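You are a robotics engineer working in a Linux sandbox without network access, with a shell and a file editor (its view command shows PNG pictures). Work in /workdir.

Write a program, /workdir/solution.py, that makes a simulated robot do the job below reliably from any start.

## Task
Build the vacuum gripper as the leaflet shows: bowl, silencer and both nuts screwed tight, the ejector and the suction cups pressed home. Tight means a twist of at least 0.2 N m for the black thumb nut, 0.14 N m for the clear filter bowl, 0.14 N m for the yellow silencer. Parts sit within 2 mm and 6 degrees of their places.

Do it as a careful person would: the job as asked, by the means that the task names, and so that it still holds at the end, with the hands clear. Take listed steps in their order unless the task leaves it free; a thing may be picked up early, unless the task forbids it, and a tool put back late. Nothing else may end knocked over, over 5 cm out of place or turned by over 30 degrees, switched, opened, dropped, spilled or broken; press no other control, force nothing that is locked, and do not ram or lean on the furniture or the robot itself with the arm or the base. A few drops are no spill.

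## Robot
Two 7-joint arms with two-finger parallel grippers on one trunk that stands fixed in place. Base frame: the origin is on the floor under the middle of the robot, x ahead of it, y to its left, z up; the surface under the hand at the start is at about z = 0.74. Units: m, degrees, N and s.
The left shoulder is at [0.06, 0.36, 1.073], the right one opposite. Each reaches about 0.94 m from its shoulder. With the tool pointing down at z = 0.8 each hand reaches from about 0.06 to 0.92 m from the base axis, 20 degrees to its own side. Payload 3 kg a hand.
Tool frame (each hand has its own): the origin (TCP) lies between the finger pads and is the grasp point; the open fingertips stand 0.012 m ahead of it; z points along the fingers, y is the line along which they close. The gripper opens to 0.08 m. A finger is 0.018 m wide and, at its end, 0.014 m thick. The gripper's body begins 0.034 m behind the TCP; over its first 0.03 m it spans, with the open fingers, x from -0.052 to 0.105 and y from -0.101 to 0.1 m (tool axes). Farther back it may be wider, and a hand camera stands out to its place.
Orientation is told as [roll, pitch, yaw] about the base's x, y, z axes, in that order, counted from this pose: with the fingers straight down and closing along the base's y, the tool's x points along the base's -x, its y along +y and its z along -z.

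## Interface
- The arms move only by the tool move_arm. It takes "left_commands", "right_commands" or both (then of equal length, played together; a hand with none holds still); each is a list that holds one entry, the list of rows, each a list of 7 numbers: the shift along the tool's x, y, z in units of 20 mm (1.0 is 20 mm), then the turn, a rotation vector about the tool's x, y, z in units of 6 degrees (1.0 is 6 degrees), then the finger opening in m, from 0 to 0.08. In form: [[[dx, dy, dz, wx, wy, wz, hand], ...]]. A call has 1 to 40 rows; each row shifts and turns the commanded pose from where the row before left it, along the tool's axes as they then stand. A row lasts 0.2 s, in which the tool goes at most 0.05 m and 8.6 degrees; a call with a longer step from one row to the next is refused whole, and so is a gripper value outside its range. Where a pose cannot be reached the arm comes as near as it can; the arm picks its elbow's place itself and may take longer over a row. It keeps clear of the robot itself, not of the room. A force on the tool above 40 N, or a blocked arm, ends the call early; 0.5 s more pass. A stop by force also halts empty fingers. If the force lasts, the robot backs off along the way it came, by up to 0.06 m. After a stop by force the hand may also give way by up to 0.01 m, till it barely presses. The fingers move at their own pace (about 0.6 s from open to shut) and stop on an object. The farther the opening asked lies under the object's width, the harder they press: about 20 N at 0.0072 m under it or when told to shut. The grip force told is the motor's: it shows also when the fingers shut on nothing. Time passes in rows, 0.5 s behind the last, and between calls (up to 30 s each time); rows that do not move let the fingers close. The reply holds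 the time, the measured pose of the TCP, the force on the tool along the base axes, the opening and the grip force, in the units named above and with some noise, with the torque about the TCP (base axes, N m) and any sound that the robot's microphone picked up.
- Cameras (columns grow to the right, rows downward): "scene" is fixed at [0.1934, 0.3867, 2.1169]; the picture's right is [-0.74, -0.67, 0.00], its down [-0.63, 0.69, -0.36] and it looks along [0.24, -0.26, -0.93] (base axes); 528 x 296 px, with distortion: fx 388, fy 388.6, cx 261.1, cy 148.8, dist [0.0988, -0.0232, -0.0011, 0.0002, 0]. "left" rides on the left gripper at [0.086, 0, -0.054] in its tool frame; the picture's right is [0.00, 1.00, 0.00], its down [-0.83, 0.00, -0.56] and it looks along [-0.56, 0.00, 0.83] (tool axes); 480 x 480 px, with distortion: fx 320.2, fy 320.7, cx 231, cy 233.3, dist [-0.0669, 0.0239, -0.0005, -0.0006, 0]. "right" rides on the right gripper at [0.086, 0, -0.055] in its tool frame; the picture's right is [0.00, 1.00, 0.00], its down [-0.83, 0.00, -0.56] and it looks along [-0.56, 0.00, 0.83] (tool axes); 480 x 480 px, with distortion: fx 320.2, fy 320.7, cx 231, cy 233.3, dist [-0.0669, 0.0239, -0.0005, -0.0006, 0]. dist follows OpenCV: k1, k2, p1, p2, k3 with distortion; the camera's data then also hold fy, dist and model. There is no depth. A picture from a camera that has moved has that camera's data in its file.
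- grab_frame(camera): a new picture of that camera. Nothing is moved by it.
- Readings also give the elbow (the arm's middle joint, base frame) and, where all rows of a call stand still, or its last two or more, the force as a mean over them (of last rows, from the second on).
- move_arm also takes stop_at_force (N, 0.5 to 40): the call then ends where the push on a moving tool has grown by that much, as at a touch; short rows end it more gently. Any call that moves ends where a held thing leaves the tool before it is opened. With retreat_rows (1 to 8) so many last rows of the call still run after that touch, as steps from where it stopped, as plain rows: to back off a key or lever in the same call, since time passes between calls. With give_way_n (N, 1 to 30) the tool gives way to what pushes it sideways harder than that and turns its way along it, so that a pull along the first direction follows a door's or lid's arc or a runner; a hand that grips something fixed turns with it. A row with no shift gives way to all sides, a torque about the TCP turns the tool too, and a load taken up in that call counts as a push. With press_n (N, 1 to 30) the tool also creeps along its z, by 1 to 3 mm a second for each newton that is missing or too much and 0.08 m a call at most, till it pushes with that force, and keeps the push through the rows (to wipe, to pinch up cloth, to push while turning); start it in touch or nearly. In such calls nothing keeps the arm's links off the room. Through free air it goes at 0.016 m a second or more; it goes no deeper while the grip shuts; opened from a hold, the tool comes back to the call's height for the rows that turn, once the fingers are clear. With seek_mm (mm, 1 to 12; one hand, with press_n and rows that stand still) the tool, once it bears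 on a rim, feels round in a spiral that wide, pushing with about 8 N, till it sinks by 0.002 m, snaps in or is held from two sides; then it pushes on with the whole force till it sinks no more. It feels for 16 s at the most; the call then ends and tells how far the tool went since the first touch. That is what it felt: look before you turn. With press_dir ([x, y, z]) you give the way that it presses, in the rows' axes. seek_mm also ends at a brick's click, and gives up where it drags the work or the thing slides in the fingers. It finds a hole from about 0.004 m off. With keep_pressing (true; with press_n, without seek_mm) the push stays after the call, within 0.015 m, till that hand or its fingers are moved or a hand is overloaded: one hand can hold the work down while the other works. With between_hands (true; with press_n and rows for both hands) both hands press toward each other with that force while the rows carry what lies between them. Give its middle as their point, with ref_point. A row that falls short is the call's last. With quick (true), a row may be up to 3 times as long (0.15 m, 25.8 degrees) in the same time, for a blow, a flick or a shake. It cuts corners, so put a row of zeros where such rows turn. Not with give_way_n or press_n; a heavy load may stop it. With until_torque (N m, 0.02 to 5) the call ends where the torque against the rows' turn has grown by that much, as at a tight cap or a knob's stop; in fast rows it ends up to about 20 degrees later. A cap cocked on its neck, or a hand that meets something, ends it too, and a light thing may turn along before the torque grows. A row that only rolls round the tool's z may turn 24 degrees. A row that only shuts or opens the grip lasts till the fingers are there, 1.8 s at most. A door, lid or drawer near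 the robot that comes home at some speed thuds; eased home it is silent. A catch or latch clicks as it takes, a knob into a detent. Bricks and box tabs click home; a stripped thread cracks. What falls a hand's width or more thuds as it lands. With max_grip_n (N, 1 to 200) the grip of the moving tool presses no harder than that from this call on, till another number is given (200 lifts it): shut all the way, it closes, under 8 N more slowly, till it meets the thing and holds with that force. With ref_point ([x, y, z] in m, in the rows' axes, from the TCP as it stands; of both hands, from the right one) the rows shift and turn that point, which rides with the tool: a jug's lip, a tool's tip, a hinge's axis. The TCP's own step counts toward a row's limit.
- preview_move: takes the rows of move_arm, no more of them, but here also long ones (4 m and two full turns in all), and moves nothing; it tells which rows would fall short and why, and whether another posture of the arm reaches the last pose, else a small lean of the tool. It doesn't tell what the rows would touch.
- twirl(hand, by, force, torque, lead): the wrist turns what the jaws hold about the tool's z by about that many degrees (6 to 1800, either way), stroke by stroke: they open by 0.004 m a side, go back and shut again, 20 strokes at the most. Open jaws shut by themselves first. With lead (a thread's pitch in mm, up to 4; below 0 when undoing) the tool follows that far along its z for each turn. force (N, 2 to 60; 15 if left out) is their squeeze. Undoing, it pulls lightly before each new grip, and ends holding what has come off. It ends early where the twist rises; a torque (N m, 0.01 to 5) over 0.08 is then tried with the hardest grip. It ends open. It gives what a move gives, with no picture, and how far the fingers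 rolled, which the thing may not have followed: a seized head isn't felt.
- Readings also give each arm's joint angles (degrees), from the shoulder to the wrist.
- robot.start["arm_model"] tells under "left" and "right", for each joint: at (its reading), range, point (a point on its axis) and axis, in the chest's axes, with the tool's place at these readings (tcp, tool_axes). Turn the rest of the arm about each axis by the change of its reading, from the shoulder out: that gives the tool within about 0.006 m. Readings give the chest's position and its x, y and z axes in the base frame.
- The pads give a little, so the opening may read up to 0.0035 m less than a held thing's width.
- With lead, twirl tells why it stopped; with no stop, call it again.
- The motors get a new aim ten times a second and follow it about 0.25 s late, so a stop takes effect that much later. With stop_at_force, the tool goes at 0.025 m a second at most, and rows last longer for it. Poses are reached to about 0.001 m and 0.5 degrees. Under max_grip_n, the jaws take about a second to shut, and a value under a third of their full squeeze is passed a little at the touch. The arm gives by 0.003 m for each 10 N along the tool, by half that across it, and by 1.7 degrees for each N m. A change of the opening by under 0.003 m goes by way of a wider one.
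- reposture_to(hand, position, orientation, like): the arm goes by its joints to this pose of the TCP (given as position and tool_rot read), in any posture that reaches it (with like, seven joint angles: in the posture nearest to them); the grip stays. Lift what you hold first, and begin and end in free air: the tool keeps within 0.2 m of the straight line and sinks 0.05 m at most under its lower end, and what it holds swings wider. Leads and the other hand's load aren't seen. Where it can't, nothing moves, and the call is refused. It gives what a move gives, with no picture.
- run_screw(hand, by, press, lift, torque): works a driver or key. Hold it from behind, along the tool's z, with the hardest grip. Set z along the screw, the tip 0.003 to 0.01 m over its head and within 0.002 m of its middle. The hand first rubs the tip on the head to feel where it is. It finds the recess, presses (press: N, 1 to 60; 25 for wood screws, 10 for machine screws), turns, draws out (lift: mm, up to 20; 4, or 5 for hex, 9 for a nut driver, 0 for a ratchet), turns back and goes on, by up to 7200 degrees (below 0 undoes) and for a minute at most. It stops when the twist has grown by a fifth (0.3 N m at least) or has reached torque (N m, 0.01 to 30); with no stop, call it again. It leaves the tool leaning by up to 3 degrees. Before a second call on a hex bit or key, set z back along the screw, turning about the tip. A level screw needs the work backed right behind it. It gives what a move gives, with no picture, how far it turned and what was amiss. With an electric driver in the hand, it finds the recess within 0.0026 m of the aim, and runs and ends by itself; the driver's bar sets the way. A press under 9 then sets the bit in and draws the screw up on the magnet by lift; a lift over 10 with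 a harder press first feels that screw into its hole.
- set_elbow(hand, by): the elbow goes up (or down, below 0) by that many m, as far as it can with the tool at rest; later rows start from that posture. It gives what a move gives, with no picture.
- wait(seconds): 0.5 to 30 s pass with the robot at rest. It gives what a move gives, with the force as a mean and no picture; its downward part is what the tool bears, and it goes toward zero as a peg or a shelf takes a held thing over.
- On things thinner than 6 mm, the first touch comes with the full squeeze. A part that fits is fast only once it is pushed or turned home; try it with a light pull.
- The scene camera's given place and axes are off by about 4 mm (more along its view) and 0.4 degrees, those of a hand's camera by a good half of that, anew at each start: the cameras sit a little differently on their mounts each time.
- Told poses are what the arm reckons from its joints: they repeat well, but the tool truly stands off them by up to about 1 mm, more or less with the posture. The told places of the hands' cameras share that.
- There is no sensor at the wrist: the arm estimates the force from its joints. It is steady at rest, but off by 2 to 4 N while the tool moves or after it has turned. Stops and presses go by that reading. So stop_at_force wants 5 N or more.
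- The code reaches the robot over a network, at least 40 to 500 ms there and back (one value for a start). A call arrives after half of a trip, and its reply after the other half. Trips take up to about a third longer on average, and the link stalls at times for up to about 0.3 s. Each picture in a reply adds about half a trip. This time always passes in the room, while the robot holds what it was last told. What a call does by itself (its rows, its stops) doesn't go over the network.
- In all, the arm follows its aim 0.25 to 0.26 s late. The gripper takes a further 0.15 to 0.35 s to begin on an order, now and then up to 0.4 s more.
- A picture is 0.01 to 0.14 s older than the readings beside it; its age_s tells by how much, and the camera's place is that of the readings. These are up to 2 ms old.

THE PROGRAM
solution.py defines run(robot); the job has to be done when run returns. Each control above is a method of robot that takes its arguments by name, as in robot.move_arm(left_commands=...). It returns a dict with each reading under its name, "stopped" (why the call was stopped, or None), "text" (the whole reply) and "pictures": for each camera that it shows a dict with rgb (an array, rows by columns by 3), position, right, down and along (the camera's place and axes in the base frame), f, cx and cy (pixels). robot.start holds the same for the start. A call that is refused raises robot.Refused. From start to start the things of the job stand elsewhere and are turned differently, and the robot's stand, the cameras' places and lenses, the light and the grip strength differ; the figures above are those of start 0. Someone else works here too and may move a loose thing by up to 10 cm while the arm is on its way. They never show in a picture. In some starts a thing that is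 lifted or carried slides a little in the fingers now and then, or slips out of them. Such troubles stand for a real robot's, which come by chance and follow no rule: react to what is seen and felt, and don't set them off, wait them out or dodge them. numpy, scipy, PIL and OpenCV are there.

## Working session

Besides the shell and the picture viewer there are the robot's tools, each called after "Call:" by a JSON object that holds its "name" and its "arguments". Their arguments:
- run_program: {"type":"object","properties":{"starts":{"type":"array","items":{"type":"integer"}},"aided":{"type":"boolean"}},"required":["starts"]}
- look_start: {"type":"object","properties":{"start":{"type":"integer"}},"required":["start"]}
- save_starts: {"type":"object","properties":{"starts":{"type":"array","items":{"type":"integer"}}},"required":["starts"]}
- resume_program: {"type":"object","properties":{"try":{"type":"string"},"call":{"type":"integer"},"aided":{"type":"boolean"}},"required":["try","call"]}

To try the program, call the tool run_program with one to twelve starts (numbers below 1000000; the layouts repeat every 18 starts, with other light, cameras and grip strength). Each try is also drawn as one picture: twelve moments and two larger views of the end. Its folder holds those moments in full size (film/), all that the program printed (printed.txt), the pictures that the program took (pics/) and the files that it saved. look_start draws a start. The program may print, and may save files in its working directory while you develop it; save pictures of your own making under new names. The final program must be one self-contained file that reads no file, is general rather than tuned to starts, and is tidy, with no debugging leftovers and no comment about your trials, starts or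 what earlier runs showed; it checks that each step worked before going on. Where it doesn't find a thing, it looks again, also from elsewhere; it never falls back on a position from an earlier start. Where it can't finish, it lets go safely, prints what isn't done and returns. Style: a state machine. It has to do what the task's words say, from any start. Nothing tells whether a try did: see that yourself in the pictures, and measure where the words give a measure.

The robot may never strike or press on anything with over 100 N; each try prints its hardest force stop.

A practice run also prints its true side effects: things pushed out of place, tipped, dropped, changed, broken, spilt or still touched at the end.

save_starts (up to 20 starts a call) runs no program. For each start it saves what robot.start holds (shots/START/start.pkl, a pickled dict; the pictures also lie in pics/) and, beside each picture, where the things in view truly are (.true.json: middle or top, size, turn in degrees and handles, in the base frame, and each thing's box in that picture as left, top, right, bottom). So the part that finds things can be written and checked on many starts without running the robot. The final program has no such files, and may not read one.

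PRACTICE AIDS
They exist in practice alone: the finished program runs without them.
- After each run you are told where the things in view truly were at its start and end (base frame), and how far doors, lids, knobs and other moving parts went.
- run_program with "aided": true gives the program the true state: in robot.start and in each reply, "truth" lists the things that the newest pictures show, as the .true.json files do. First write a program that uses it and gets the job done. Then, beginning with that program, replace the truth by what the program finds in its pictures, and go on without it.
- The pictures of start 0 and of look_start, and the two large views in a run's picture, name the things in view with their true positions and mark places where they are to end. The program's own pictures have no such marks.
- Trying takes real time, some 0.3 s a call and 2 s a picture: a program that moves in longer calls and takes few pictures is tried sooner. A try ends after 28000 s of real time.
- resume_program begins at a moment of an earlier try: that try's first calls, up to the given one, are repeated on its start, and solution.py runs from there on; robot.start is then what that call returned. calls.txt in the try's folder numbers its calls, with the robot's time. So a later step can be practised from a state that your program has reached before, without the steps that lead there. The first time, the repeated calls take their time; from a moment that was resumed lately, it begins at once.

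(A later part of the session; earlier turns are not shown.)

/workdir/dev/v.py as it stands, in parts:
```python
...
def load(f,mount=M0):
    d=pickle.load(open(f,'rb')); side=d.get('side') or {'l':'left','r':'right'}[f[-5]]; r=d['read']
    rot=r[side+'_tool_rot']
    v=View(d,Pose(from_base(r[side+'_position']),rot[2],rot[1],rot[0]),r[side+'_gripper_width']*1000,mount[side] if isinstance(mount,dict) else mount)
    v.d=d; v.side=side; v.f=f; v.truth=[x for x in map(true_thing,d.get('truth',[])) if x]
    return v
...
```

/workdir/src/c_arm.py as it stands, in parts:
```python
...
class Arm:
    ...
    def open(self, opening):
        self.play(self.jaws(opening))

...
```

View /workdir/start0/pics/000_scene.png

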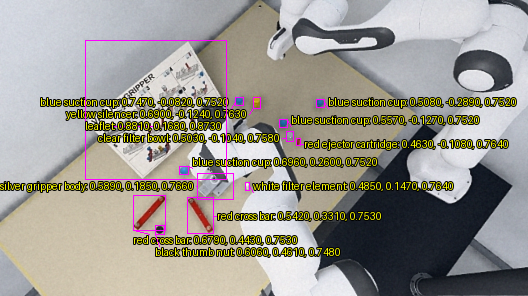

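```bash
cd /workdir; python dev/layouts.py >/dev/null; head -c 9000 runs/018_start41/printed.txt
```

```text
world 15
BODY to [550. 100.   0.] -100.0
PLAN body left [825. 224.  22.] 44.00000000000003 0 room 58
grip l 36.9 [824.4 223.6  22.1] F [-1.7  1.8  0.7] Tz 0.19 w 40.0 g 29  
body down l 43.4 [549.8  99.2  22.2] F [-2.5  0.9 -7.4] Tz 0.63 w 40.0 g 29  | body rel [0. 0.] foot 0 yaw 0 tilt 0 body [0.55, 0.1] -100 t0
PLAN filter right [ 653. -169.   44.] 45.0 0 room 22
grip r 63.0 [ 652.9 -168.8   45.2] F [-0.6 -3.  -3.6] Tz -0.02 w 11.0 g 25  
hover r 69.2 [554.3 124.   95. ] F [ 0.8 -5.3 -4.8] Tz -0.21 w 11.0 g 25  | element rel [-24.5   0.8] foot 50 yaw 117 tilt 0 body [0.55, 0.1] -100 t0
   in-hand change [ 0.2 -0.7  0.2] 0
entry r 70.7 [554.4 123.9  86.3] F [ 0.4 -5.9 -4.4] Tz -0.18 w 11.0 g 25  | element rel [-24.5   0.8] foot 41 yaw 117 tilt 0 body [0.55, 0.1] -100 t0
lowered 24.6 r 72.7 [554.  124.2  81.8] F [-0.8 -0.4 -0.9] Tz 0.13 w 11.0 g 25  | element rel [-24.5   0.8] foot 36 yaw 117 tilt 0 body [0.55, 0.1] -100 t0
done r 75.5 [554.4 123.4 105. ] F [-2.3 -0.2 -1.4] Tz 0.1 w 20.0 g 0  | element rel [-23.3  -0.1] foot 12 yaw 111 tilt 0 body [0.55, 0.1] -100 t0
PLAN bowl right [731. -26.  32.] 45.000000000000014 0 room 27
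grip r 86.3 [731.2 -26.2  31.9] F [-0.2  1.6  1.1] Tz 0.1 w 25.8 g 28  
hover r 91.8 [554.3 123.8 103.7] F [ 0.4  0.3 -0.2] Tz -0.03 w 25.8 g 28  | bowl rel [-23.3  -0.1] foot 72 yaw 43 tilt 0 body [0.55, 0.1] -100 t0
   in-hand change [-0.7  0.2  0.2] 0
entry r 97.2 [553.7 123.8  94.8] F [-0.7 -0.2 -1.4] Tz 0.04 w 25.8 g 28  | bowl rel [-23.3  -0.1] foot 63 yaw 43 tilt 0 body [0.55, 0.1] -100 t0
lowered 2.2 r 102.1 [554.2 124.4  69.1] F [-1.9  0.7  0.6] Tz -0.08 w 25.8 g 28  | bowl rel [-24.5   0.8] foot 37 yaw 43 tilt 0 body [0.55, 0.1] -100 t0
done r 105.1 [554.5 123.7 105.1] F [-0.3 -1.  -0.1] Tz -0.05 w 34.7 g 0  | bowl rel [-24.3  -0.2] foot 35 yaw 43 tilt 0 body [0.55, 0.1] -100 t0
hold -42 [-15.5  55.1  53.8 125.3  31.7  -7.8 -97.5] r 116.0 [535.9  21.5  48.8] F [-2.4  1.7 -0.4] Tz -0.35 w 5.3 g 37  | bowl rel [-23.3  -0.1] foot 35 yaw 43 tilt 0 body [0.55, 0.1] -100 t0
   allow [170.0, 0.0]
  s2 hF -2.6 l 135.1 [553.9 123.1  66.4] F [3.5 3.4 8.1] Tz -0.66 w 25.8 g 22  | bowl rel [-24.3  -0.2] foot 33 yaw 131 tilt 0 body [0.55, 0.099] -100 t0
  s5 hF -2.7 l 145.1 [554.2 123.3  64.7] F [5.  0.9 4.1] Tz -0.71 w 25.8 g 22  | bowl rel [-23.3  -0.1] foot 32 yaw -134 tilt 0 body [0.55, 0.1] -100 t0
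  s8 hF -1.6 l 155.4 [554.  123.5  64.1] F [4.6 1.8 7.7] Tz -0.76 w 25.8 g 22  | bowl rel [-23.3  -0.1] foot 31 yaw -27 tilt 0 body [0.55, 0.1] -100 t0
  s9 hF -2.6 l 159.0 [554.1 123.1  63.2] F [5.2 2.7 6.4] Tz -0.65 w 25.5 g 22  | bowl rel [-24.3  -0.2] foot 31 yaw -121 tilt 0 body [0.55, 0.099] -100 t0
  s10 hF -1.8 l 162.8 [554.2 123.1  62.9] F [ 2.7 -1.2  4.7] Tz -0.7 w 25.3 g 28  | bowl rel [-23.5   0.5] foot 31 yaw 145 tilt 0 body [0.55, 0.1] -101 t0
  s11 hF -3.7 l 166.7 [554.4 123.4  62.6] F [6.4 1.3 5.2] Tz -0.27 w 25.5 g 27  | bowl rel [-23.5   0.5] foot 30 yaw 52 tilt 0 body [0.55, 0.1] -101 t0
  s12 hF -7.3 l 170.9 [555.  123.6  62.5] F [9.9 1.5 5.3] Tz -0.31 w 25.8 g 29  | bowl rel [-23.5   0.1] foot 30 yaw 43 tilt 0 body [0.55, 0.1] -102 t0
  s13 hF -5.3 l 175.2 [555.9 123.5  62.6] F [8.5 2.8 6. ] Tz -0.3 w 25.8 g 29  | bowl rel [-24.5  -0.1] foot 30 yaw 43 tilt 0 body [0.55, 0.099] -102 t0
  s14 hF -6.6 l 179.3 [555.6 123.5  62.7] F [8.5 2.  5.8] Tz -0.33 w 25.8 g 29  | bowl rel [-23.5   0.1] foot 30 yaw 43 tilt 0 body [0.55, 0.1] -102 t0
  s15 hF -5.4 l 183.1 [555.7 123.4  62.6] F [10.4  0.1  4.7] Tz -0.36 w 25.8 g 29  | bowl rel [-24.5  -0.1] foot 30 yaw 43 tilt 0 body [0.55, 0.099] -102 t0
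screwed l 186.1 [554.  123.8 104.8] F [4.3 0.2 3.7] Tz -0.68 w 33.6 g 0  | bowl rel [-23.3  -0.5] foot 30 yaw 43 tilt 0 body [0.551, 0.099] -101 t0
PLAN ejector right [ 892. -266.   45.] 15.000000000000007 -18 room 32
grip r 203.8 [ 891.7 -266.    45.4] F [-0.1  4.7  3.1] Tz -0.03 w 11.3 g 28  
hover r 211.3 [546.2  73.8  94.8] F [-0.8  0.7  1.5] Tz 0.05 w 11.0 g 28  | ejector rel [24.3  0.7] foot 50 yaw 74 tilt 0 body [0.551, 0.099] -101 t0
   in-hand change [ 0.1 -0.5  0.6] 0
entry r 215.8 [546.1  73.8  85.8] F [-1.4  0.9  1.3] Tz -0.18 w 11.0 g 28  | ejector rel [24.3  0.7] foot 40 yaw 74 tilt 0 body [0.551, 0.099] -101 t0
lowered 3.8 r 220.5 [545.7  73.6  61.2] F [-0.5  0.2 -0.8] Tz 0.13 w 11.0 g 28  | ejector rel [24.5 -0.3] foot 16 yaw 74 tilt 0 body [0.551, 0.099] -101 t0
  press 3.9 r 221.5 [545.7  73.6  61.3] F [-0.6 -0.4  1.6] Tz 0.12 w 11.0 g 28  | ejector rel [24.5 -0.3] foot 16 yaw 74 tilt 0 body [0.551, 0.099] -101 t0
  press 3.8 r 222.3 [545.6  73.4  61.2] F [-0.7  1.9  4.7] Tz 0.12 w 11.0 g 28  | ejector rel [24.5 -0.3] foot 16 yaw 74 tilt 0 body [0.551, 0.099] -101 t0
  press 3.8 r 223.1 [545.6  73.4  61.2] F [-2.1  1.5  8.9] Tz 0.13 w 11.0 g 28  | ejector rel [24.5 -0.3] foot 16 yaw 74 tilt 0 body [0.551, 0.099] -101 t0
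  press 1.7 r 223.8 [545.5  73.2  59.1] F [1.4 4.3 9. ] Tz 0.16 w 11.0 g 28  | ejector rel [24.5 -0.3] foot 14 yaw 74 tilt 1 body [0.551, 0.099] -101 t0
  press -0.1 r 224.6 [545.5  73.4  57.3] F [2.  2.7 9. ] Tz 0.07 w 11.0 g 28 snap | ejector rel [24.5 -0.3] foot 12 yaw 74 tilt 1 body [0.551, 0.099] -101 t0
  press -0.2 r 225.4 [545.5  73.4  57.2] F [ 1.7  2.1 12.1] Tz 0.08 w 11.0 g 28  | ejector rel [24.5 -0.3] foot 12 yaw 74 tilt 1 body [0.551, 0.099] -101 t0
done r 229.6 [545.4  73.6 106. ] F [ 1.3  0.  -0.6] Tz 0.15 w 20.0 g 0  | ejector rel [24.5 -0.3] foot 12 yaw 74 tilt 0 body [0.551, 0.099] -101 t0
PLAN silencer right [818.  -6.  41.] 30.000000000000014 -18 room 35
grip r 242.0 [818.3  -5.4  42.3] F [0.8 2.8 0.7] Tz 0.09 w 25.3 g 29  
hover r 247.8 [545.8  75.2 114.4] F [ 1.2 -0.3 -2.1] Tz 0.12 w 25.3 g 29  | silencer rel [23.5 -0.5] foot 72 yaw 177 tilt 0 body [0.551, 0.099] -101 t0
   in-hand change [ 0.1 -0.  -0.1] 0
entry r 253.2 [546.7  74.8 104.8] F [ 1.7  0.  -1.9] Tz 0.2 w 25.3 g 29  | silencer rel [24.3  0.7] foot 63 yaw 177 tilt 0 body [0.551, 0.099] -101 t0
lowered 2.9 r 258.2 [546.7  75.9  80.2] F [-0.5  0.9  1.4] Tz 0.0 w 25.3 g 28  | silencer rel [23.3  0.5] foot 38 yaw 177 tilt 0 body [0.551, 0.099] -101 t0
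done r 261.0 [546.1  76.  104.7] F [-0.6  1.6  0.7] Tz 0.01 w 34.5 g 0  | silencer rel [24.5 -0.3] foot 35 yaw 128 tilt 0 body [0.551, 0.099] -101 t0
hold -30 [  -5.7   31.2   20.8  126.2   40.6   30.  -125.4] l 275.9 [566.3 176.5  47.8] F [3.5 3.2 1.9] Tz -0.68 w 5.3 g 37  | silencer rel [24.5 -0.3] foot 35 yaw 128 tilt 0 body [0.551, 0.099] -101 t0
   allow [180.0, -200.0]
  s2 hF -3.1 r 288.6 [545.8  75.4  72.8] F [-0.9  3.   6.7] Tz -0.02 w 25.3 g 22  | silencer rel [24.3  0.7] foot 34 yaw -129 tilt 0 body [0.551, 0.099] -101 t0
  s5 hF -2.2 r 298.2 [546.1  75.4  72.1] F [-0.6  1.3  3.3] Tz 0.07 w 25.5 g 22  | silencer rel [23.3  0.5] foot 32 yaw -40 tilt 0 body [0.551, 0.098] -101 t0
  s8 hF -2.1 r 307.9 [546.   75.3  71.6] F [-0.5  2.2  3.7] Tz 0.08 w 25.5 g 22  | silencer rel [23.3  0.5] foot 31 yaw 46 tilt 0 body [0.551, 0.098] -101 t0
  s9 hF -2.5 r 311.7 [546.1  75.5  70.8] F [0.1 1.9 3.5] Tz 0.02 w 25.8 g 22  | silencer rel [23.3  0.5] foot 31 yaw -48 tilt 0 body [0.551, 0.098] -101 t0
  s10 hF -2.8 r 315.5 [546.2  75.4  70.8] F [-0.8  1.9  3.7] Tz 0.11 w 25.5 g 28  | silencer rel [23.3  0.5] foot 30 yaw -142 tilt 0 body [0.551, 0.098] -101 t0
  s11 hF -5.3 r 319.4 [544.7  76.2  69.7] F [-2.9  2.9  4.8] Tz 0.48 w 25.5 g 29  | silencer rel [24.7 -0.9] foot 30 yaw 127 tilt 0 body [0.551, 0.099] -102 t0
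  s12 hF -4.7 r 323.4 [545.  76.  70.] F [-4.9  1.6  7.2] Tz 0.27 w 25.5 g 28  | silencer rel [23.5 -0.1] foot 30 yaw 128 tilt 0 body [0.551, 0.099] -102 t0
  s13 hF -5.9 r 327.2 [545.   76.6  70. ] F [-3.8  4.8  3.4] Tz 0.28 w 25.3 g 29  | silencer rel [23.5  0.3] foot 30 yaw 128 tilt 0 body [0.55, 0.098] -103 t0
  s14 hF -6.1 r 331.2 [545.2  76.4  70.1] F [-3.1  1.6  3.8] Tz 0.35 w 25.3 g 28  | silencer rel [24.5  0.1] foot 30 yaw 127 tilt 0 body [0.551, 0.099] -102 t0
  s15 hF -6.7 r 335.8 [545.   76.3  70.1] F [-4.   4.4  2.6] Tz 0.26 w 25.5 g 29  | silencer rel [23.5 -0.1] foot 30 yaw 128 tilt 0 body [0.551, 0.099] -102 t0
screwed r 339.3 [545.9  75.4 104.5] F [ 1.4 -1.1  0.7] Tz -0.02 w 34.5 g 0  | silencer rel [23.5 -0.1] foot 30 yaw 128 tilt 0 body [0.55, 0.099] -102 t0
PLAN bar left [641. 363.  15.] 37.99999999999999 0 room 45
grip l 358.0 [640.1 362.5  15.8] F [-0.4  1.3 -0.4] Tz 0.2 w 19.6 g 29  
hover l 363.2 [599.5 166.   80.4] F [1.7 0.5 0.3] Tz 0.03 w 19.6 g 29  | bar rel [-75.7   0.3] foot 64 yaw 0 tilt 0 body [0.55, 0.099] -102 t0
   in-hand change [ 0.5  0.  -0.8] 0
entry l 368.9 [599.8 165.7  71.9] F [ 1.  -0.2  0.4] Tz -0.06 w 19.6 g 30  | bar rel [-75.7   0.3] foot 56 yaw 0 tilt 0 body [0.55, 0.099] -102 t0
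lowered 0.0 l 373.6 [600.6 166.8  45.7] F [-0.4  0.9  1. ] Tz 0.07 w 19.6 g 29  | bar rel [-76.9   1. ] foot 30 yaw 0 tilt 1 body [0.55, 0.099] -102 t0
done l 376.8 [600.6 165.9 104.8] F [ 0.5  1.  -0.8] Tz -0.12 w 28.5 g 0  | bar rel [-76.9   1. ] foot 30 yaw 0 tilt 0 body [0.55, 0.099] -102 t0
PLAN bar left [679
```

View /workdir/view/a.png

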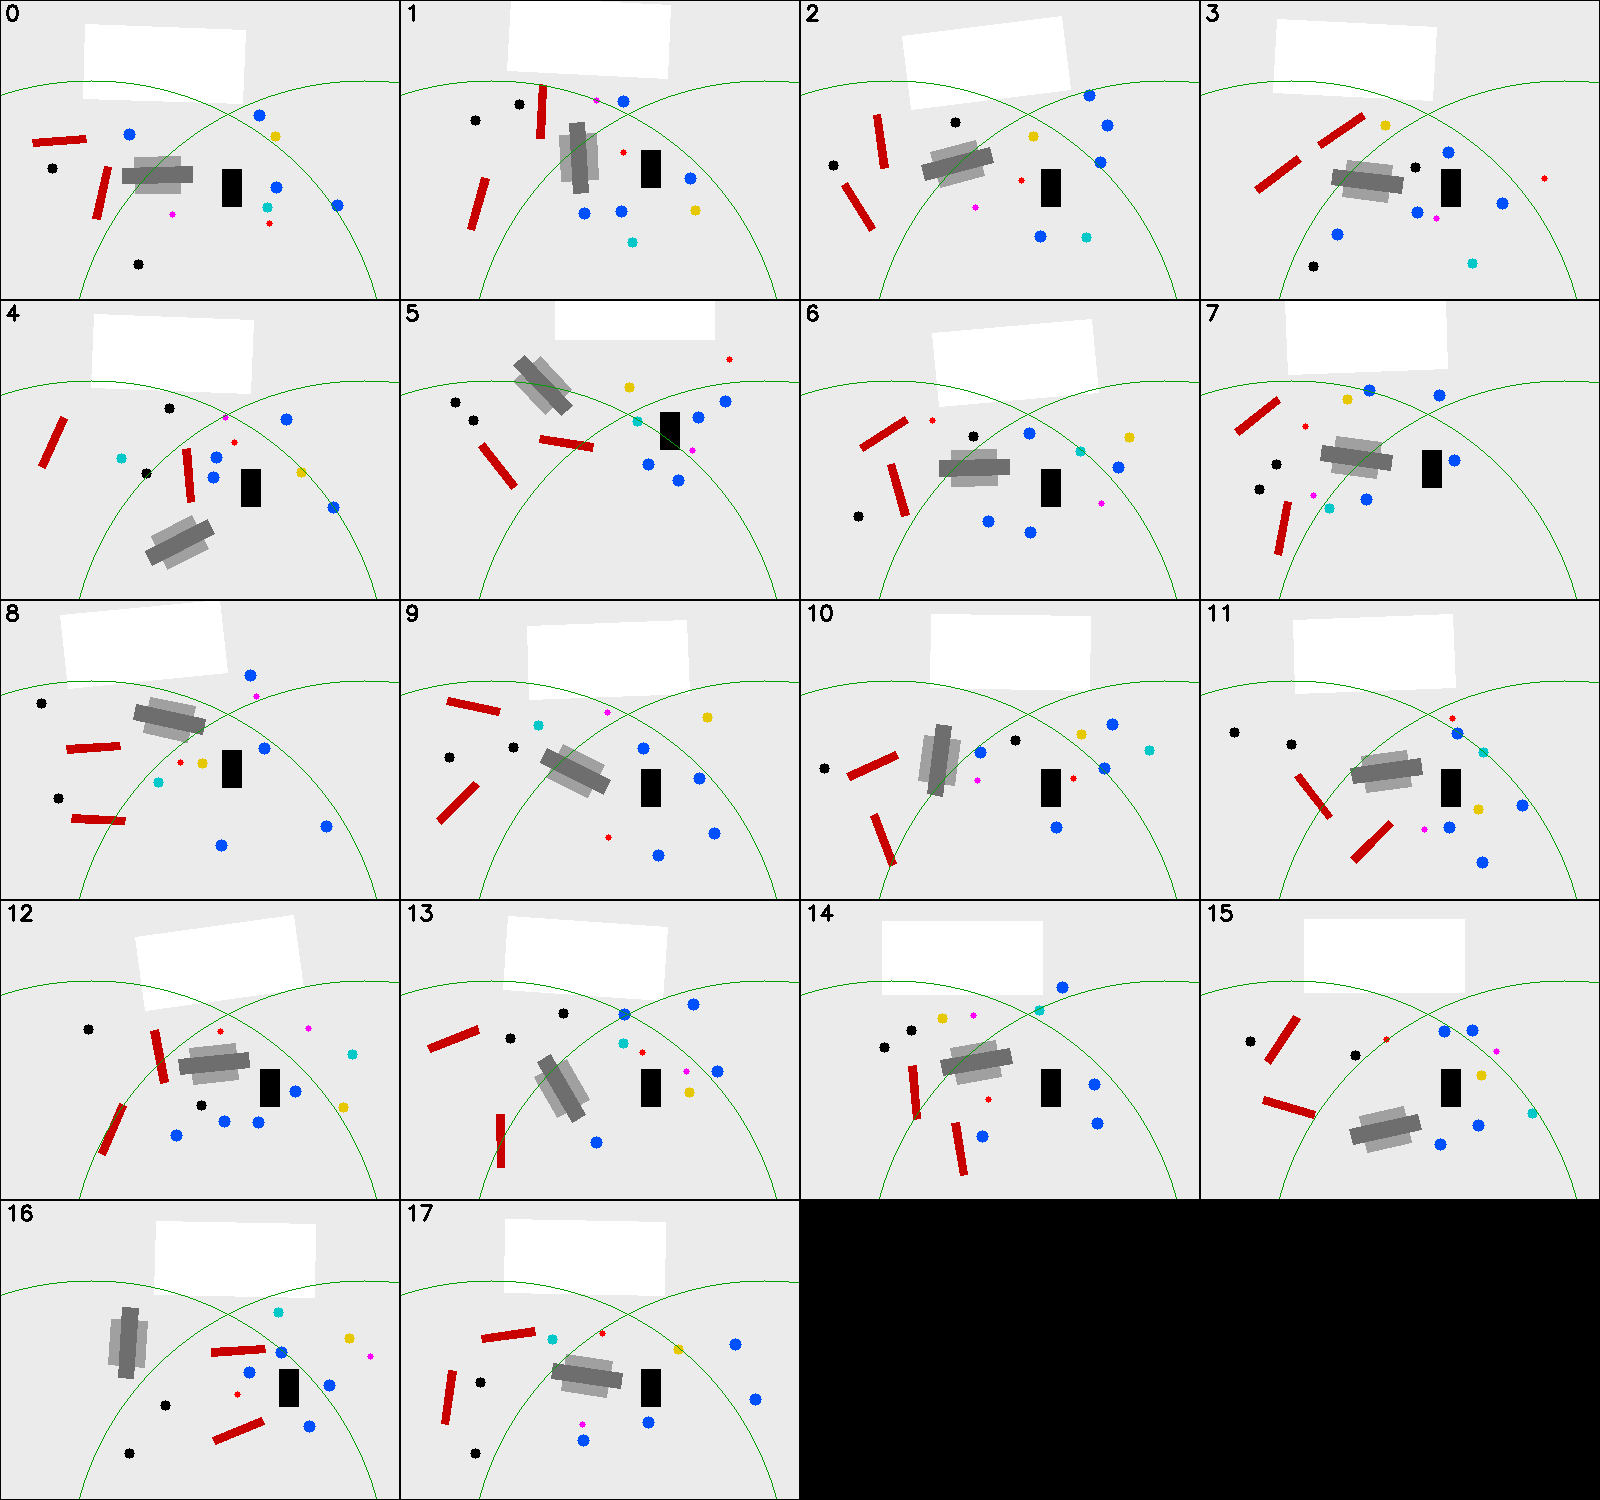

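View /workdir/runs/018_start41/film.png

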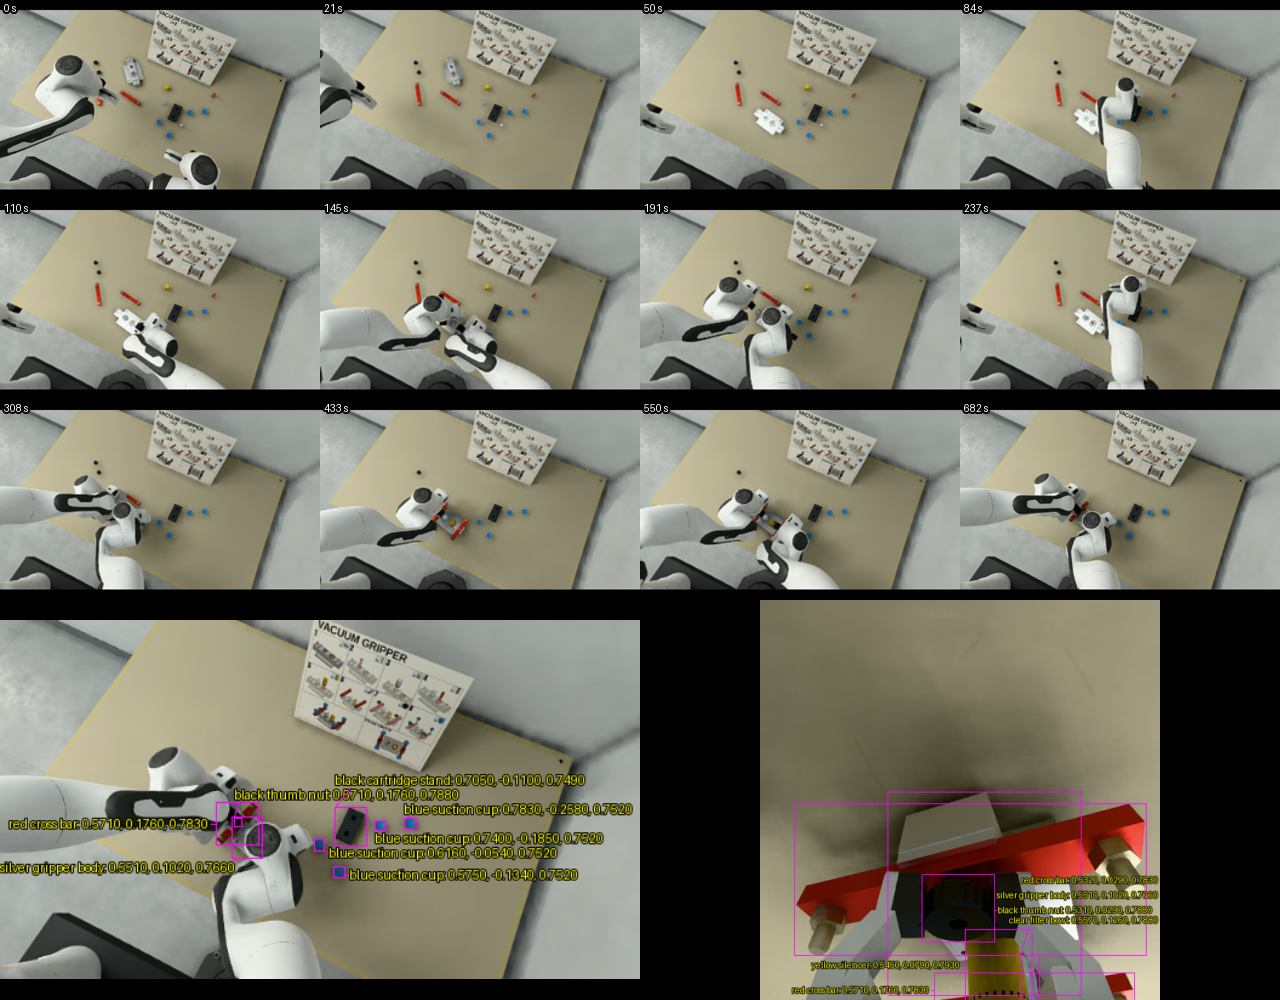

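```bash
cd /workdir; for r in 017_start36 018_start41 018_start48 018_start50 018_start37; do echo $r; grep -E "^  s[0-9]+ |^screwed" runs/$r/printed.txt | awk '{ if($1=="screwed"){printf "\n"} else {for(i=1;i<=NF;i++){if($i=="Tz")tz=$(i+1); if($i=="g")g=$(i+1); if($i=="foot")f=$(i+1); if($i=="yaw")y=$(i+1)}; printf "%s:%s/g%s/f%s/y%s ",$1,tz,g,f,y}}'; echo; done; head -c 1500 runs/019_start0/printed.txt; python - <<'E'
import pickle
d=pickle.load(open('/workdir/runs/018_start41/017_turner.pkl','rb'))
print({k:v for k,v in d.items() if k not in('rgb','truth','read')})
print({k:v for k,v in d['read'].items() if k!='text'})
print(d['truth'][0])
E
```

```text
017_start36
s0:0.04/g28/f34/y-28 s1:0.05/g28/f34/y-115 s2:0.05/g28/f34/y161 s3:0.14/g28/f33/y77 s4:0.06/g28/f33/y-8 s5:0.01/g29/f32/y-93 s6:-0.02/g28/f32/y-177 s7:0.06/g28/f32/y99 s8:0.2/g28/f31/y14 s9:0.13/g28/f31/y-70 s10:0.09/g28/f31/y-155 s11:0.03/g27/f30/y121 s12:0.28/g28/f30/y55 s13:0.37/g28/f30/y55 s14:0.29/g28/f30/y55 s15:0.13/g28/f30/y55 s16:0.18/g28/f30/y55 s17:0.41/g28/f30/y54 s18:0.17/g28/f30/y55 s19:0.37/g28/f30/y55 
s0:-0.3/g20/f35/y-1 s1:-0.08/g22/f35/y-1 s2:-0.27/g22/f35/y-1 s3:-0.29/g22/f35/y-1 s4:-0.14/g22/f35/y-1 s5:-0.29/g22/f35/y-1 s6:-0.11/g22/f35/y-1 s7:-0.16/g22/f35/y-1 s8:-0.18/g21/f35/y-1 s9:-0.12/g22/f35/y-1 s10:-0.08/g22/f35/y-1 s11:0.01/g22/f35/y-1 s12:-0.04/g22/f35/y-1 s13:-0.2/g22/f35/y-2 s14:-0.15/g22/f35/y-6 s15:-0.03/g22/f35/y-7 s16:-0.25/g22/f35/y-7 s17:-0.15/g22/f35/y-8 s18:-0.28/g22/f35/y-8 s19:-0.04/g22/f35/y-9 
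s0:-0.01/g28/f46/y19 s1:0.0/g28/f45/y-90 s2:0.05/g28/f45/y162 s3:0.04/g28/f45/y52 s4:0.13/g28/f44/y-57 s5:0.06/g28/f44/y-164 s6:0.13/g28/f44/y88 s7:0.1/g28/f44/y-21 s8:-0.03/g28/f43/y-130 s9:0.01/g28/f43/y122 s10:0.04/g28/f43/y14 s11:0.1/g28/f42/y-95 s12:0.01/g28/f42/y156 s13:0.08/g28/f42/y48 s14:0.0/g28/f41/y-60 s15:0.17/g28/f41/y-168 s16:0.08/g28/f41/y82 s17:0.07/g28/f41/y-27 s18:-0.04/g28/f40/y-136 s19:0.2/g28/f40/y115 s20:0.27/g28/f40/y89 s21:0.51/g28/f40/y85 s22:0.37/g28/f40/y83 s23:0.12/g28/f40/y83 s24:0.25/g28/f40/y81 s25:0.08/g28/f40/y81 s26:0.1/g28/f40/y79 s27:0.16/g28/f40/y79 
s0:-0.16/g28/f46/y-41 s1:-0.26/g28/f45/y-150 s2:-0.19/g28/f45/y102 s3:-0.15/g28/f45/y-8 s4:-0.17/g28/f44/y-116 s5:-0.27/g28/f44/y136 s6:-0.2/g28/f44/y27 s7:-0.45/g28/f44/y-81 s8:-0.23/g28/f43/y170 s9:-0.21/g28/f43/y61 s10:-0.05/g28/f43/y-48 s11:-0.01/g29/f42/y-157 s12:-0.38/g28/f42/y95 s13:-0.14/g28/f42/y-13 s14:-0.35/g28/f41/y-122 s15:-0.1/g28/f41/y130 s16:-0.2/g28/f41/y22 s17:0.01/g28/f41/y-87 s18:-0.31/g28/f40/y164 s19:-0.24/g28/f40/y56 
018_start41
s2:-0.66/g22/f33/y131 s5:-0.71/g22/f32/y-134 s8:-0.76/g22/f31/y-27 s9:-0.65/g22/f31/y-121 s10:-0.7/g28/f31/y145 s11:-0.27/g27/f30/y52 s12:-0.31/g29/f30/y43 s13:-0.3/g29/f30/y43 s14:-0.33/g29/f30/y43 s15:-0.36/g29/f30/y43 
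s2:-0.02/g22/f34/y-129 s5:0.07/g22/f32/y-40 s8:0.08/g22/f31/y46 s9:0.02/g22/f31/y-48 s10:0.11/g28/f30/y-142 s11:0.48/g29/f30/y127 s12:0.27/g28/f30/y128 s13:0.28/g29/f30/y128 s14:0.35/g28/f30/y127 s15:0.26/g29/f30/y128 
s2:-0.05/g22/f45/y-102 s5:0.02/g22/f44/y-102 s8:-0.1/g26/f43/y-82 s11:-0.1/g22/f42/y-74 s14:-0.14/g29/f41/y-62 s16:-0.07/g29/f40/y62 s17:-0.13/g28/f40/y-58 s18:-0.08/g27/f40/y-132 s19:0.0/g28/f40/y-165 s20:0.4/g30/f40/y-180 s21:0.4/g27/f40/y171 s22:0.54/g27/f40/y171 
s2:0.23/g26/f45/y-65 s5:0.05/g29/f44/y-62 s8:0.02/g29/f43/y-58 s11:0.03/g22/f42/y-51 s14:0.01/g22/f41/y-44 s16:0.15/g22/f40/y98 s17:0.1/g28/f40/y-18 s18:0.39/g30/f40/y-124 
018_start48
s2:-0.18/g23/f33/y-96 s5:-0.17/g22/f32/y-21 s8:-0.02/g23/f31/y54 s9:-0.03/g23/f31/y-41 s10:-0.13/g29/f30/y-136 s11:0.05/g29/f30/y-174 s12:0.21/g28/f30/y-174 s13:0.05/g28/f30/y-174 s14:0.17/g29/f30/y-174 s15:0.08/g29/f30/y-174 
s2:-0.09/g23/f33/y12 s5:-0.24/g23/f32/y90 s8:-0.07/g20/f31/y166 s9:-0.13/g23/f31/y72 s10:-0.17/g29/f30/y-22 s11:0.14/g29/f30/y-64 s12:-0.01/g29/f30/y-64 s13:0.17/g30/f30/y-64 s14:0.0/g29/f30/y-64 s15:0.15/g29/f30/y-64 

018_start50
s2:-0.08/g27/f33/y-23 s5:-0.09/g23/f32/y53 s8:-0.06/g24/f31/y127 s9:-0.05/g22/f31/y33 s10:0.01/g27/f30/y-61 s11:0.3/g27/f30/y-101 s12:0.2/g27/f30/y-101 s13:0.06/g27/f30/y-101 s14:0.1/g27/f30/y-100 s15:0.2/g27/f30/y-100 
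s2:0.17/g22/f33/y9 s5:0.13/g24/f32/y86 s8:0.31/g22/f31/y163 s9:0.21/g21/f31/y68 s10:0.28/g27/f30/y-27 s11:0.34/g27/f30/y-67 s12:0.47/g27/f30/y-67 s13:0.48/g27/f30/y-67 s14:0.28/g27/f30/y-68 s15:0.31/g27/f30/y-68 
s2:0.02/g27/f45/y-173 s5:0.14/g21/f44/y-166 s8:0.13/g22/f43/y-160 s11:0.0/g26/f42/y-156 s14:0.05/g26/f41/y-154 s16:-0.06/g27/f40/y-33 s17:0.04/g27/f40/y-152 s18:0.2/g27/f40/y148 s19:0.23/g26/f40/y145 s20:0.32/g27/f40/y143 s21:0.23/g27/f40/y142 s22:0.23/g27/f40/y139 
s2:0.25/g21/f45/y133 s5:0.43/g22/f44/y136 s8:0.4/g21/f43/y138 s11:0.27/g24/f42/y141 s14:0.35/g26/f41/y146 s16:0.4/g26/f40/y-93 s17:0.39/g27/f40/y148 s18:0.57/g27/f40/y92 s19:0.49/g27/f40/y89 
018_start37
s2:0.05/g16/f33/y80 s5:0.02/g22/f32/y175 s8:-0.13/g17/f31/y-101 s9:0.02/g16/f31/y165 s10:0.02/g28/f30/y72 s11:0.21/g28/f30/y-13 s12:0.11/g28/f30/y-12 s13:0.23/g28/f30/y-13 s14:0.34/g28/f30/y-13 s15:0.09/g28/f30/y-13 

[0, 0, 0.003, 0, 0, 0] 80 [-0.3 -0.1 -8.1] [0. 0. 0.]
[0, 0, 0.002, 0, 0, 0] 80 [0. 0. 0.] [0. 0. 0.]
[0, 0, 0, 0, 0, 0.01] 80 [ 0.   0.1 -0.1] [ 0.  0. -5.]
[0, 0, 0, 0, 0, 0.006666666666666667] 80 [ 0.   0.  -0.1] [ 0.  0. -3.]
[0, 0, 0, 0, 0, 0.0006666666666666666] 80 [0. 0. 0.] [0. 0. 0.]
[-0.2 -0.1  0.3]
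[ 0.2  0.  -2.3]
t: 152.2
left_position: [0.539, 0.1803, 1.0249]
left_tool_rot: [0.3, 0.2, -8.1]
left_ft_force: [-1.9, -0.8, 1.2]
left_torque: [0.08, -0.15, 0.11]
left_gripper_width: 0.0799
left_gripper_force: 0.2
left_joint angles: [10.4, -3.0, 10.2, 129.2, 0.4, 54.0, 12.2]
left_elbow: [0.1209, 0.334, 1.3931]
right_position: [0.6344, -0.2334, 1.0658]
right_tool_rot: [0.0, 0.0, 0.0]
right_ft_force: [-2.7, 0.4, 2.1]
right_torque: [-0.43, -0.08, -0.13]
right_gripper_width: 0.0799
right_gripper_force: 0.1
right_joint angles: [7.9, 7.2, 4.7, 110.2, -0.7, 62.6, 12.9]
right_elbow: [0.1789, -0.3369, 1.3759]
left joints allow a turn about the tool's z of: [220.0, -100.0]
chest position: [-0.0, -0.0002, 1.073]
chest axes: [[1.0, 0.0, 0.0], [0.0, 1.0, 0.0], [0.0, 0.0, 1.0]]
{'stopped': None, 'text': 'left hand would fall short: row 8, 9, 10, 11, 12, 13, 14, 15, 16 (row 8: the arm would meet the other arm; short by 0.012 m and 0.0 degrees; no clear posture reaches the last pose from here)', 'left hand would fall short': 'row 8, 9, 10, 11, 12, 13, 14, 15, 16 (row 8: the arm would meet the other arm; short by 0.012 m and 0.0 degrees; no clear posture reaches the last pose from here)'{'position': array([0.5678, 0.2087, 0.9019]), 'right': array([ 0.9853, -0.1706, -0.0023]), 'down': array([-0.14  , -0.8165,  0.5602]), 'along': array([-0.0975, -0.5517, -0.8283]), 'f': 320.2, 'cx': 231.0, 'cy': 233.3, 'fy': 320.7, 'dist': array([-0.0669,  0.0239, -0.0005, -0.0006,  0.    ]), 'model': 'radial', 'age_s': 0.111, 'side': 'left'}
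{'stopped': None, 't': 119.9, 'left_position': [0.5538, 0.124, 0.8475], 'left_tool_rot': [-0.1, 0.1, -99.8], 'left_ft_force': [2.2, 1.8, 4.8], 'left_mean force': [2.68, 1.25, 4.66], 'left_torque': [-0.31, 0.28, -0.44], 'left_gripper_width': 0.034, 'left_gripper_force': 0.0, 'left_joint angles': [55.1, 23.8, -28.5, 127.1, 20.3, 33.5, -88.4], 'left_elbow': [0.2031, 0.224, 1.3329], 'right_position': [0.5359, 0.0215, 0.7887], 'right_tool_rot': [0.1, -41.9, 79.8], 'right_ft_force': [-1.7, 3.0, -0.6], 'right_mean force': [-2.57, 1.67, 0.64], 'right_torque': [-0.01, -0.43, -0.17], 'right_gripper_width': 0.0053, 'right_gripper_force': 37.3, 'right_joint angles': [-15.6, 55.1, 53.9, 125.4, 31.7, -7.9, -97.5], 'right_elbow': [0.3541, -0.373, 1.214], "left joints allow a turn about the tool's z of": [170.0, -10.0], 'chest position': [-0.0, 0.0004, 1.0729], 'chest axes': [[1.0, -0.0001, 0.0], [0.0001, 1.0, 0.0], [0.0, 0.0, 1.0]]}
{'name': 'silver gripper body', 'centre': [0.55, 0.1, 0.766], 'size': [0.184, 0.096, 0.053], 'yaw': -100.0, 'tilt': 0, 'foot_top_z': [0.74, 0.793]}
```

```bash
cd /workdir; for r in 017_start36 018_start41 018_start48 018_start50 018_start37; do echo $r; grep -E "^BODY|^hold|allow" runs/$r/printed.txt | cut -c1-90; done; cat dev/sv.sh; python dev/t6.py 18 19 20 21 22 23 24 25 26 27 28 29 30 31 32 33 34 35 | cut -c1-170
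```

```text
017_start36
BODY to [370. 100.   0.] -90.0
hold r 111.6 [371.2  20.7  57.1] F [-0.3 -0.9  2.1] Tz 0.22 w 5.5 g 28  | bowl rel [-24.  
hold l 288.9 [372.  177.6  57.7] F [-1.2  1.6 -0.6] Tz 0.02 w 5.1 g 28  | silencer rel [24
hold r 491.8 [370.5  18.7  57.5] F [-3.2 -2.3 -2.2] Tz -0.07 w 5.5 g 28  | nut rel [-76.  
hold l 668.6 [370.8 176.4  57.1] F [-2.5  2.7 -2.9] Tz 0.1 w 23.8 g 28  | nut rel [-76.   
018_start41
BODY to [550. 100.   0.] -100.0
hold -42 [-15.5  55.1  53.8 125.3  31.7  -7.8 -97.5] r 116.0 [535.9  21.5  48.8] F [-2.4  
   allow [170.0, 0.0]
hold -30 [  -5.7   31.2   20.8  126.2   40.6   30.  -125.4] l 275.9 [566.3 176.5  47.8] F 
   allow [180.0, -200.0]
hold -28 [  4.8  39.1  33.4 125.2  20.3   1.9 -70. ] r 454.0 [534.   20.4  56.5] F [-0.1 -
   allow [170.0, -240.0]
hold -28 [  -3.6   29.4   18.9  126.3   37.8   31.  -122.5] l 599.0 [568.3 177.3  58.1] F 
   allow [190.0, -200.0]
018_start48
BODY to [340.   0.   0.] -90.0
hold -42 [  33.4   15.7    5.3  151.7  115.5   34.  -163.7] r 127.1 [341.3 -78.4  48.3] F 
   allow [210.0, -200.0]
hold -42 [  10.2   17.7   27.2  150.9  114.4   28.5 -167.1] l 296.7 [342.6  79.   49.3] F 
   allow [200.0, -210.0]
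018_start50
BODY to [420. -20.   0.] -90.0
hold -42 [   2.7   22.1   26.3  143.5   97.1   27.7 -157.3] r 129.6 [419.7 -99.5  49.7] F 
   allow [210.0, -210.0]
hold -30 [-22.1  37.9  52.4 148.5  13.9  -4.5 -85.3] l 272.3 [424.7  59.6  49.3] F [-0.6  
   allow [180.0, -200.0]
hold -28 [ -19.8   30.7   55.6  146.7   67.4   -1.2 -127. ] r 452.2 [419.1 -98.2  55.8] F 
   allow [200.0, -200.0]
hold -28 [-21.8  35.3  51.5 149.2   7.2  -3.3 -77.4] l 599.7 [424.5  60.6  57. ] F [1.2 2.
   allow [220.0, -200.0]
018_start37
BODY to [390. 190.   0.] 70.0
hold -42 [   6.6   18.1   -4.2  146.7   59.5   49.3 -161.2] l 126.4 [417.2 264.8  49.3] F 
   allow [160.0, -230.0]
hold -42 [ 101.4   39.1  -39.4  126.3  141.2   28.9 -129. ] r 296.6 [361.1 118.1  47.8] F 
   allow [130.0, -10.0]
export OMP_NUM_THREADS=1; python dev/t6.py $(seq 18 26) > /tmp/o1 2>&1 & python dev/t6.py $(seq 27 35) > /tmp/o2 2>&1; wait; tail -n 10 /tmp/o1; tail -n 10 /tmp/o2
18 leaf [ 1. -1.] 0 edge -495 | bod 1.1/0 ele 0.4 bow 1.7 eje 1.1 sil 1.7 bar 0.9/1 nut 0.8 cup 2.1 sta 0.8/0 | 0.3 0.5 0.7
19 leaf [ 6. -2.] 0 edge -545 | bod 1.8/0 ele 1.9 bow 0.2 eje 1.0 sil 1.0 bar 1.3/0 nut 0.4(+1) cup 1.6 sta 1.7/0 | 0.3 0.5 0.8
20 leaf [ 2. -2.] 0 edge -545 | bod 0.5/0 ele 0.8 bow 1.6 eje 1.8 sil 1.0 bar 0.6/1 nut 0.5 cup 1.6 sta 1.0/0 | 0.3 0.5 0.7
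21 leaf [ 5. -2.] 0 edge -545 | bod 0.2/1 ele 1.5 bow 0.8 eje 1.5 sil 0.8 bar 0.5/0 nut 0.9(+1) cup 1.5 sta 0.5/0 | 0.3 0.5 0.6
22 leaf [ 4. -4.] 0 edge -545 | bod 1.6/0 ele 2.6 bow 1.8 eje 0.9 sil 0.4 bar 2.4/0 nut 2.2 cup 2.2 sta 2.0/0 | 0.3 0.6 0.9
23 leaf [ 4. -2.] 1 edge -595 | bod 1.4/0 ele 4.6(+1) bow 0.7 eje 0.9 sil 3.1 bar 2.5/1 nut 2.3 cup 1.1 sta 2.1/0 | 0.3 0.7 0.9
24 leaf [ 2. -5.] -1 edge -545 | bod 1.3/1 ele 2.4(+1) bow 1.0 eje 1.1 sil 2.2 bar 1.1/0 nut 1.8 cup 1.5 sta 1.2/0 | 0.4 0.6 0.9
25 leaf [ 4. -3.] 1 edge -500 | bod 0.4/0 ele 0.5 bow 0.3 eje 1.3 sil 2.6 bar 0.9/0 nut 1.6 cup 1.4 sta 0.5/0 | 0.3 0.5 0.8
26 leaf [ 2. -1.] -1 edge -500 | bod 1.9/1 ele 3.9 bow 1.9 eje 2.7 sil 1.2 bar 2.2/1 nut 2.6 cup 2.3 sta 2.6/0 | 0.3 0.5 0.7
27 leaf [5. 1.] 0 edge -545 | bod 1.2/0 ele 2.5(+1) bow 0.5 eje 2.3 sil 0.7 bar 1.7/1 nut 3.0 cup 0.9 sta 1.8/0 | 0.3 0.6 0.8
28 leaf [ 4. -3.] 0 edge -545 | bod 0.7/1 ele 0.8 bow 0.7 eje 1.5 sil 0.4 bar 2.0/0 nut 2.2(+1) cup 1.7 sta 0.7/0 | 0.4 0.6 0.8
29 leaf [4. 1.] 0 edge -545 | bod 1.1/0 ele 0.9 bow 1.6 eje 1.6 sil 1.9 bar 1.1/1 nut 1.1(+1) cup 2.4 sta 0.4/0 | 0.3 0.6 0.8
30 leaf [2. 0.] 0 edge -595 | bod 1.9/1 ele 2.4 bow 2.6 eje 2.1 sil 2.0 bar 1.6/0 nut 1.6 cup 2.6 sta 2.2/0 | 0.3 0.5 0.8
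31 leaf [ 1. -3.] 0 edge -545 | bod 0.5/0 ele 0.8(+1) bow 2.1 eje 3.4 sil 1.5 bar 1.1/0 nut 2.3 cup 2.7 sta 2.1/0 | 0.3 0.6 0.8
32 leaf [ 4. -3.] 1 edge -545 | bod 0.5/0 ele 1.3 bow 0.4 eje 1.7 sil 1.1 bar 0.8/0 nut 0.9(+1) cup 2.9 sta 0.2/0 | 0.3 0.6 0.8
33 leaf [4. 1.] 1 edge -545 | bod 2.1/0 ele 0.6 bow 1.0 eje 1.5 sil 0.5 bar 1.9/1 nut 1.5 cup 1.8 sta 1.3/0 | 0.3 0.6 0.8
34 leaf [ 3. -3.] 0 edge -645 | bod 2.2/1 ele 1.2 bow 0.2 eje 3.3 sil 0.7 bar 2.9/1 nut 2.5 cup 1.2 sta 0.6/0 | 0.3 0.5 0.8
35 leaf [3. 0.] 0 edge -545 | bod 0.8/0 ele 2.2 bow 1.9 eje 2.3 sil 0.7 bar 1.7/0 nut 1.0(+1) cup 1.4 sta 1.0/0 | 0.4 0.5 0.8
[ 0.74  0.45 -0.37  0.    0.    0.  ] [2.01 1.27 2.26 0.   0.   0.  ]
```

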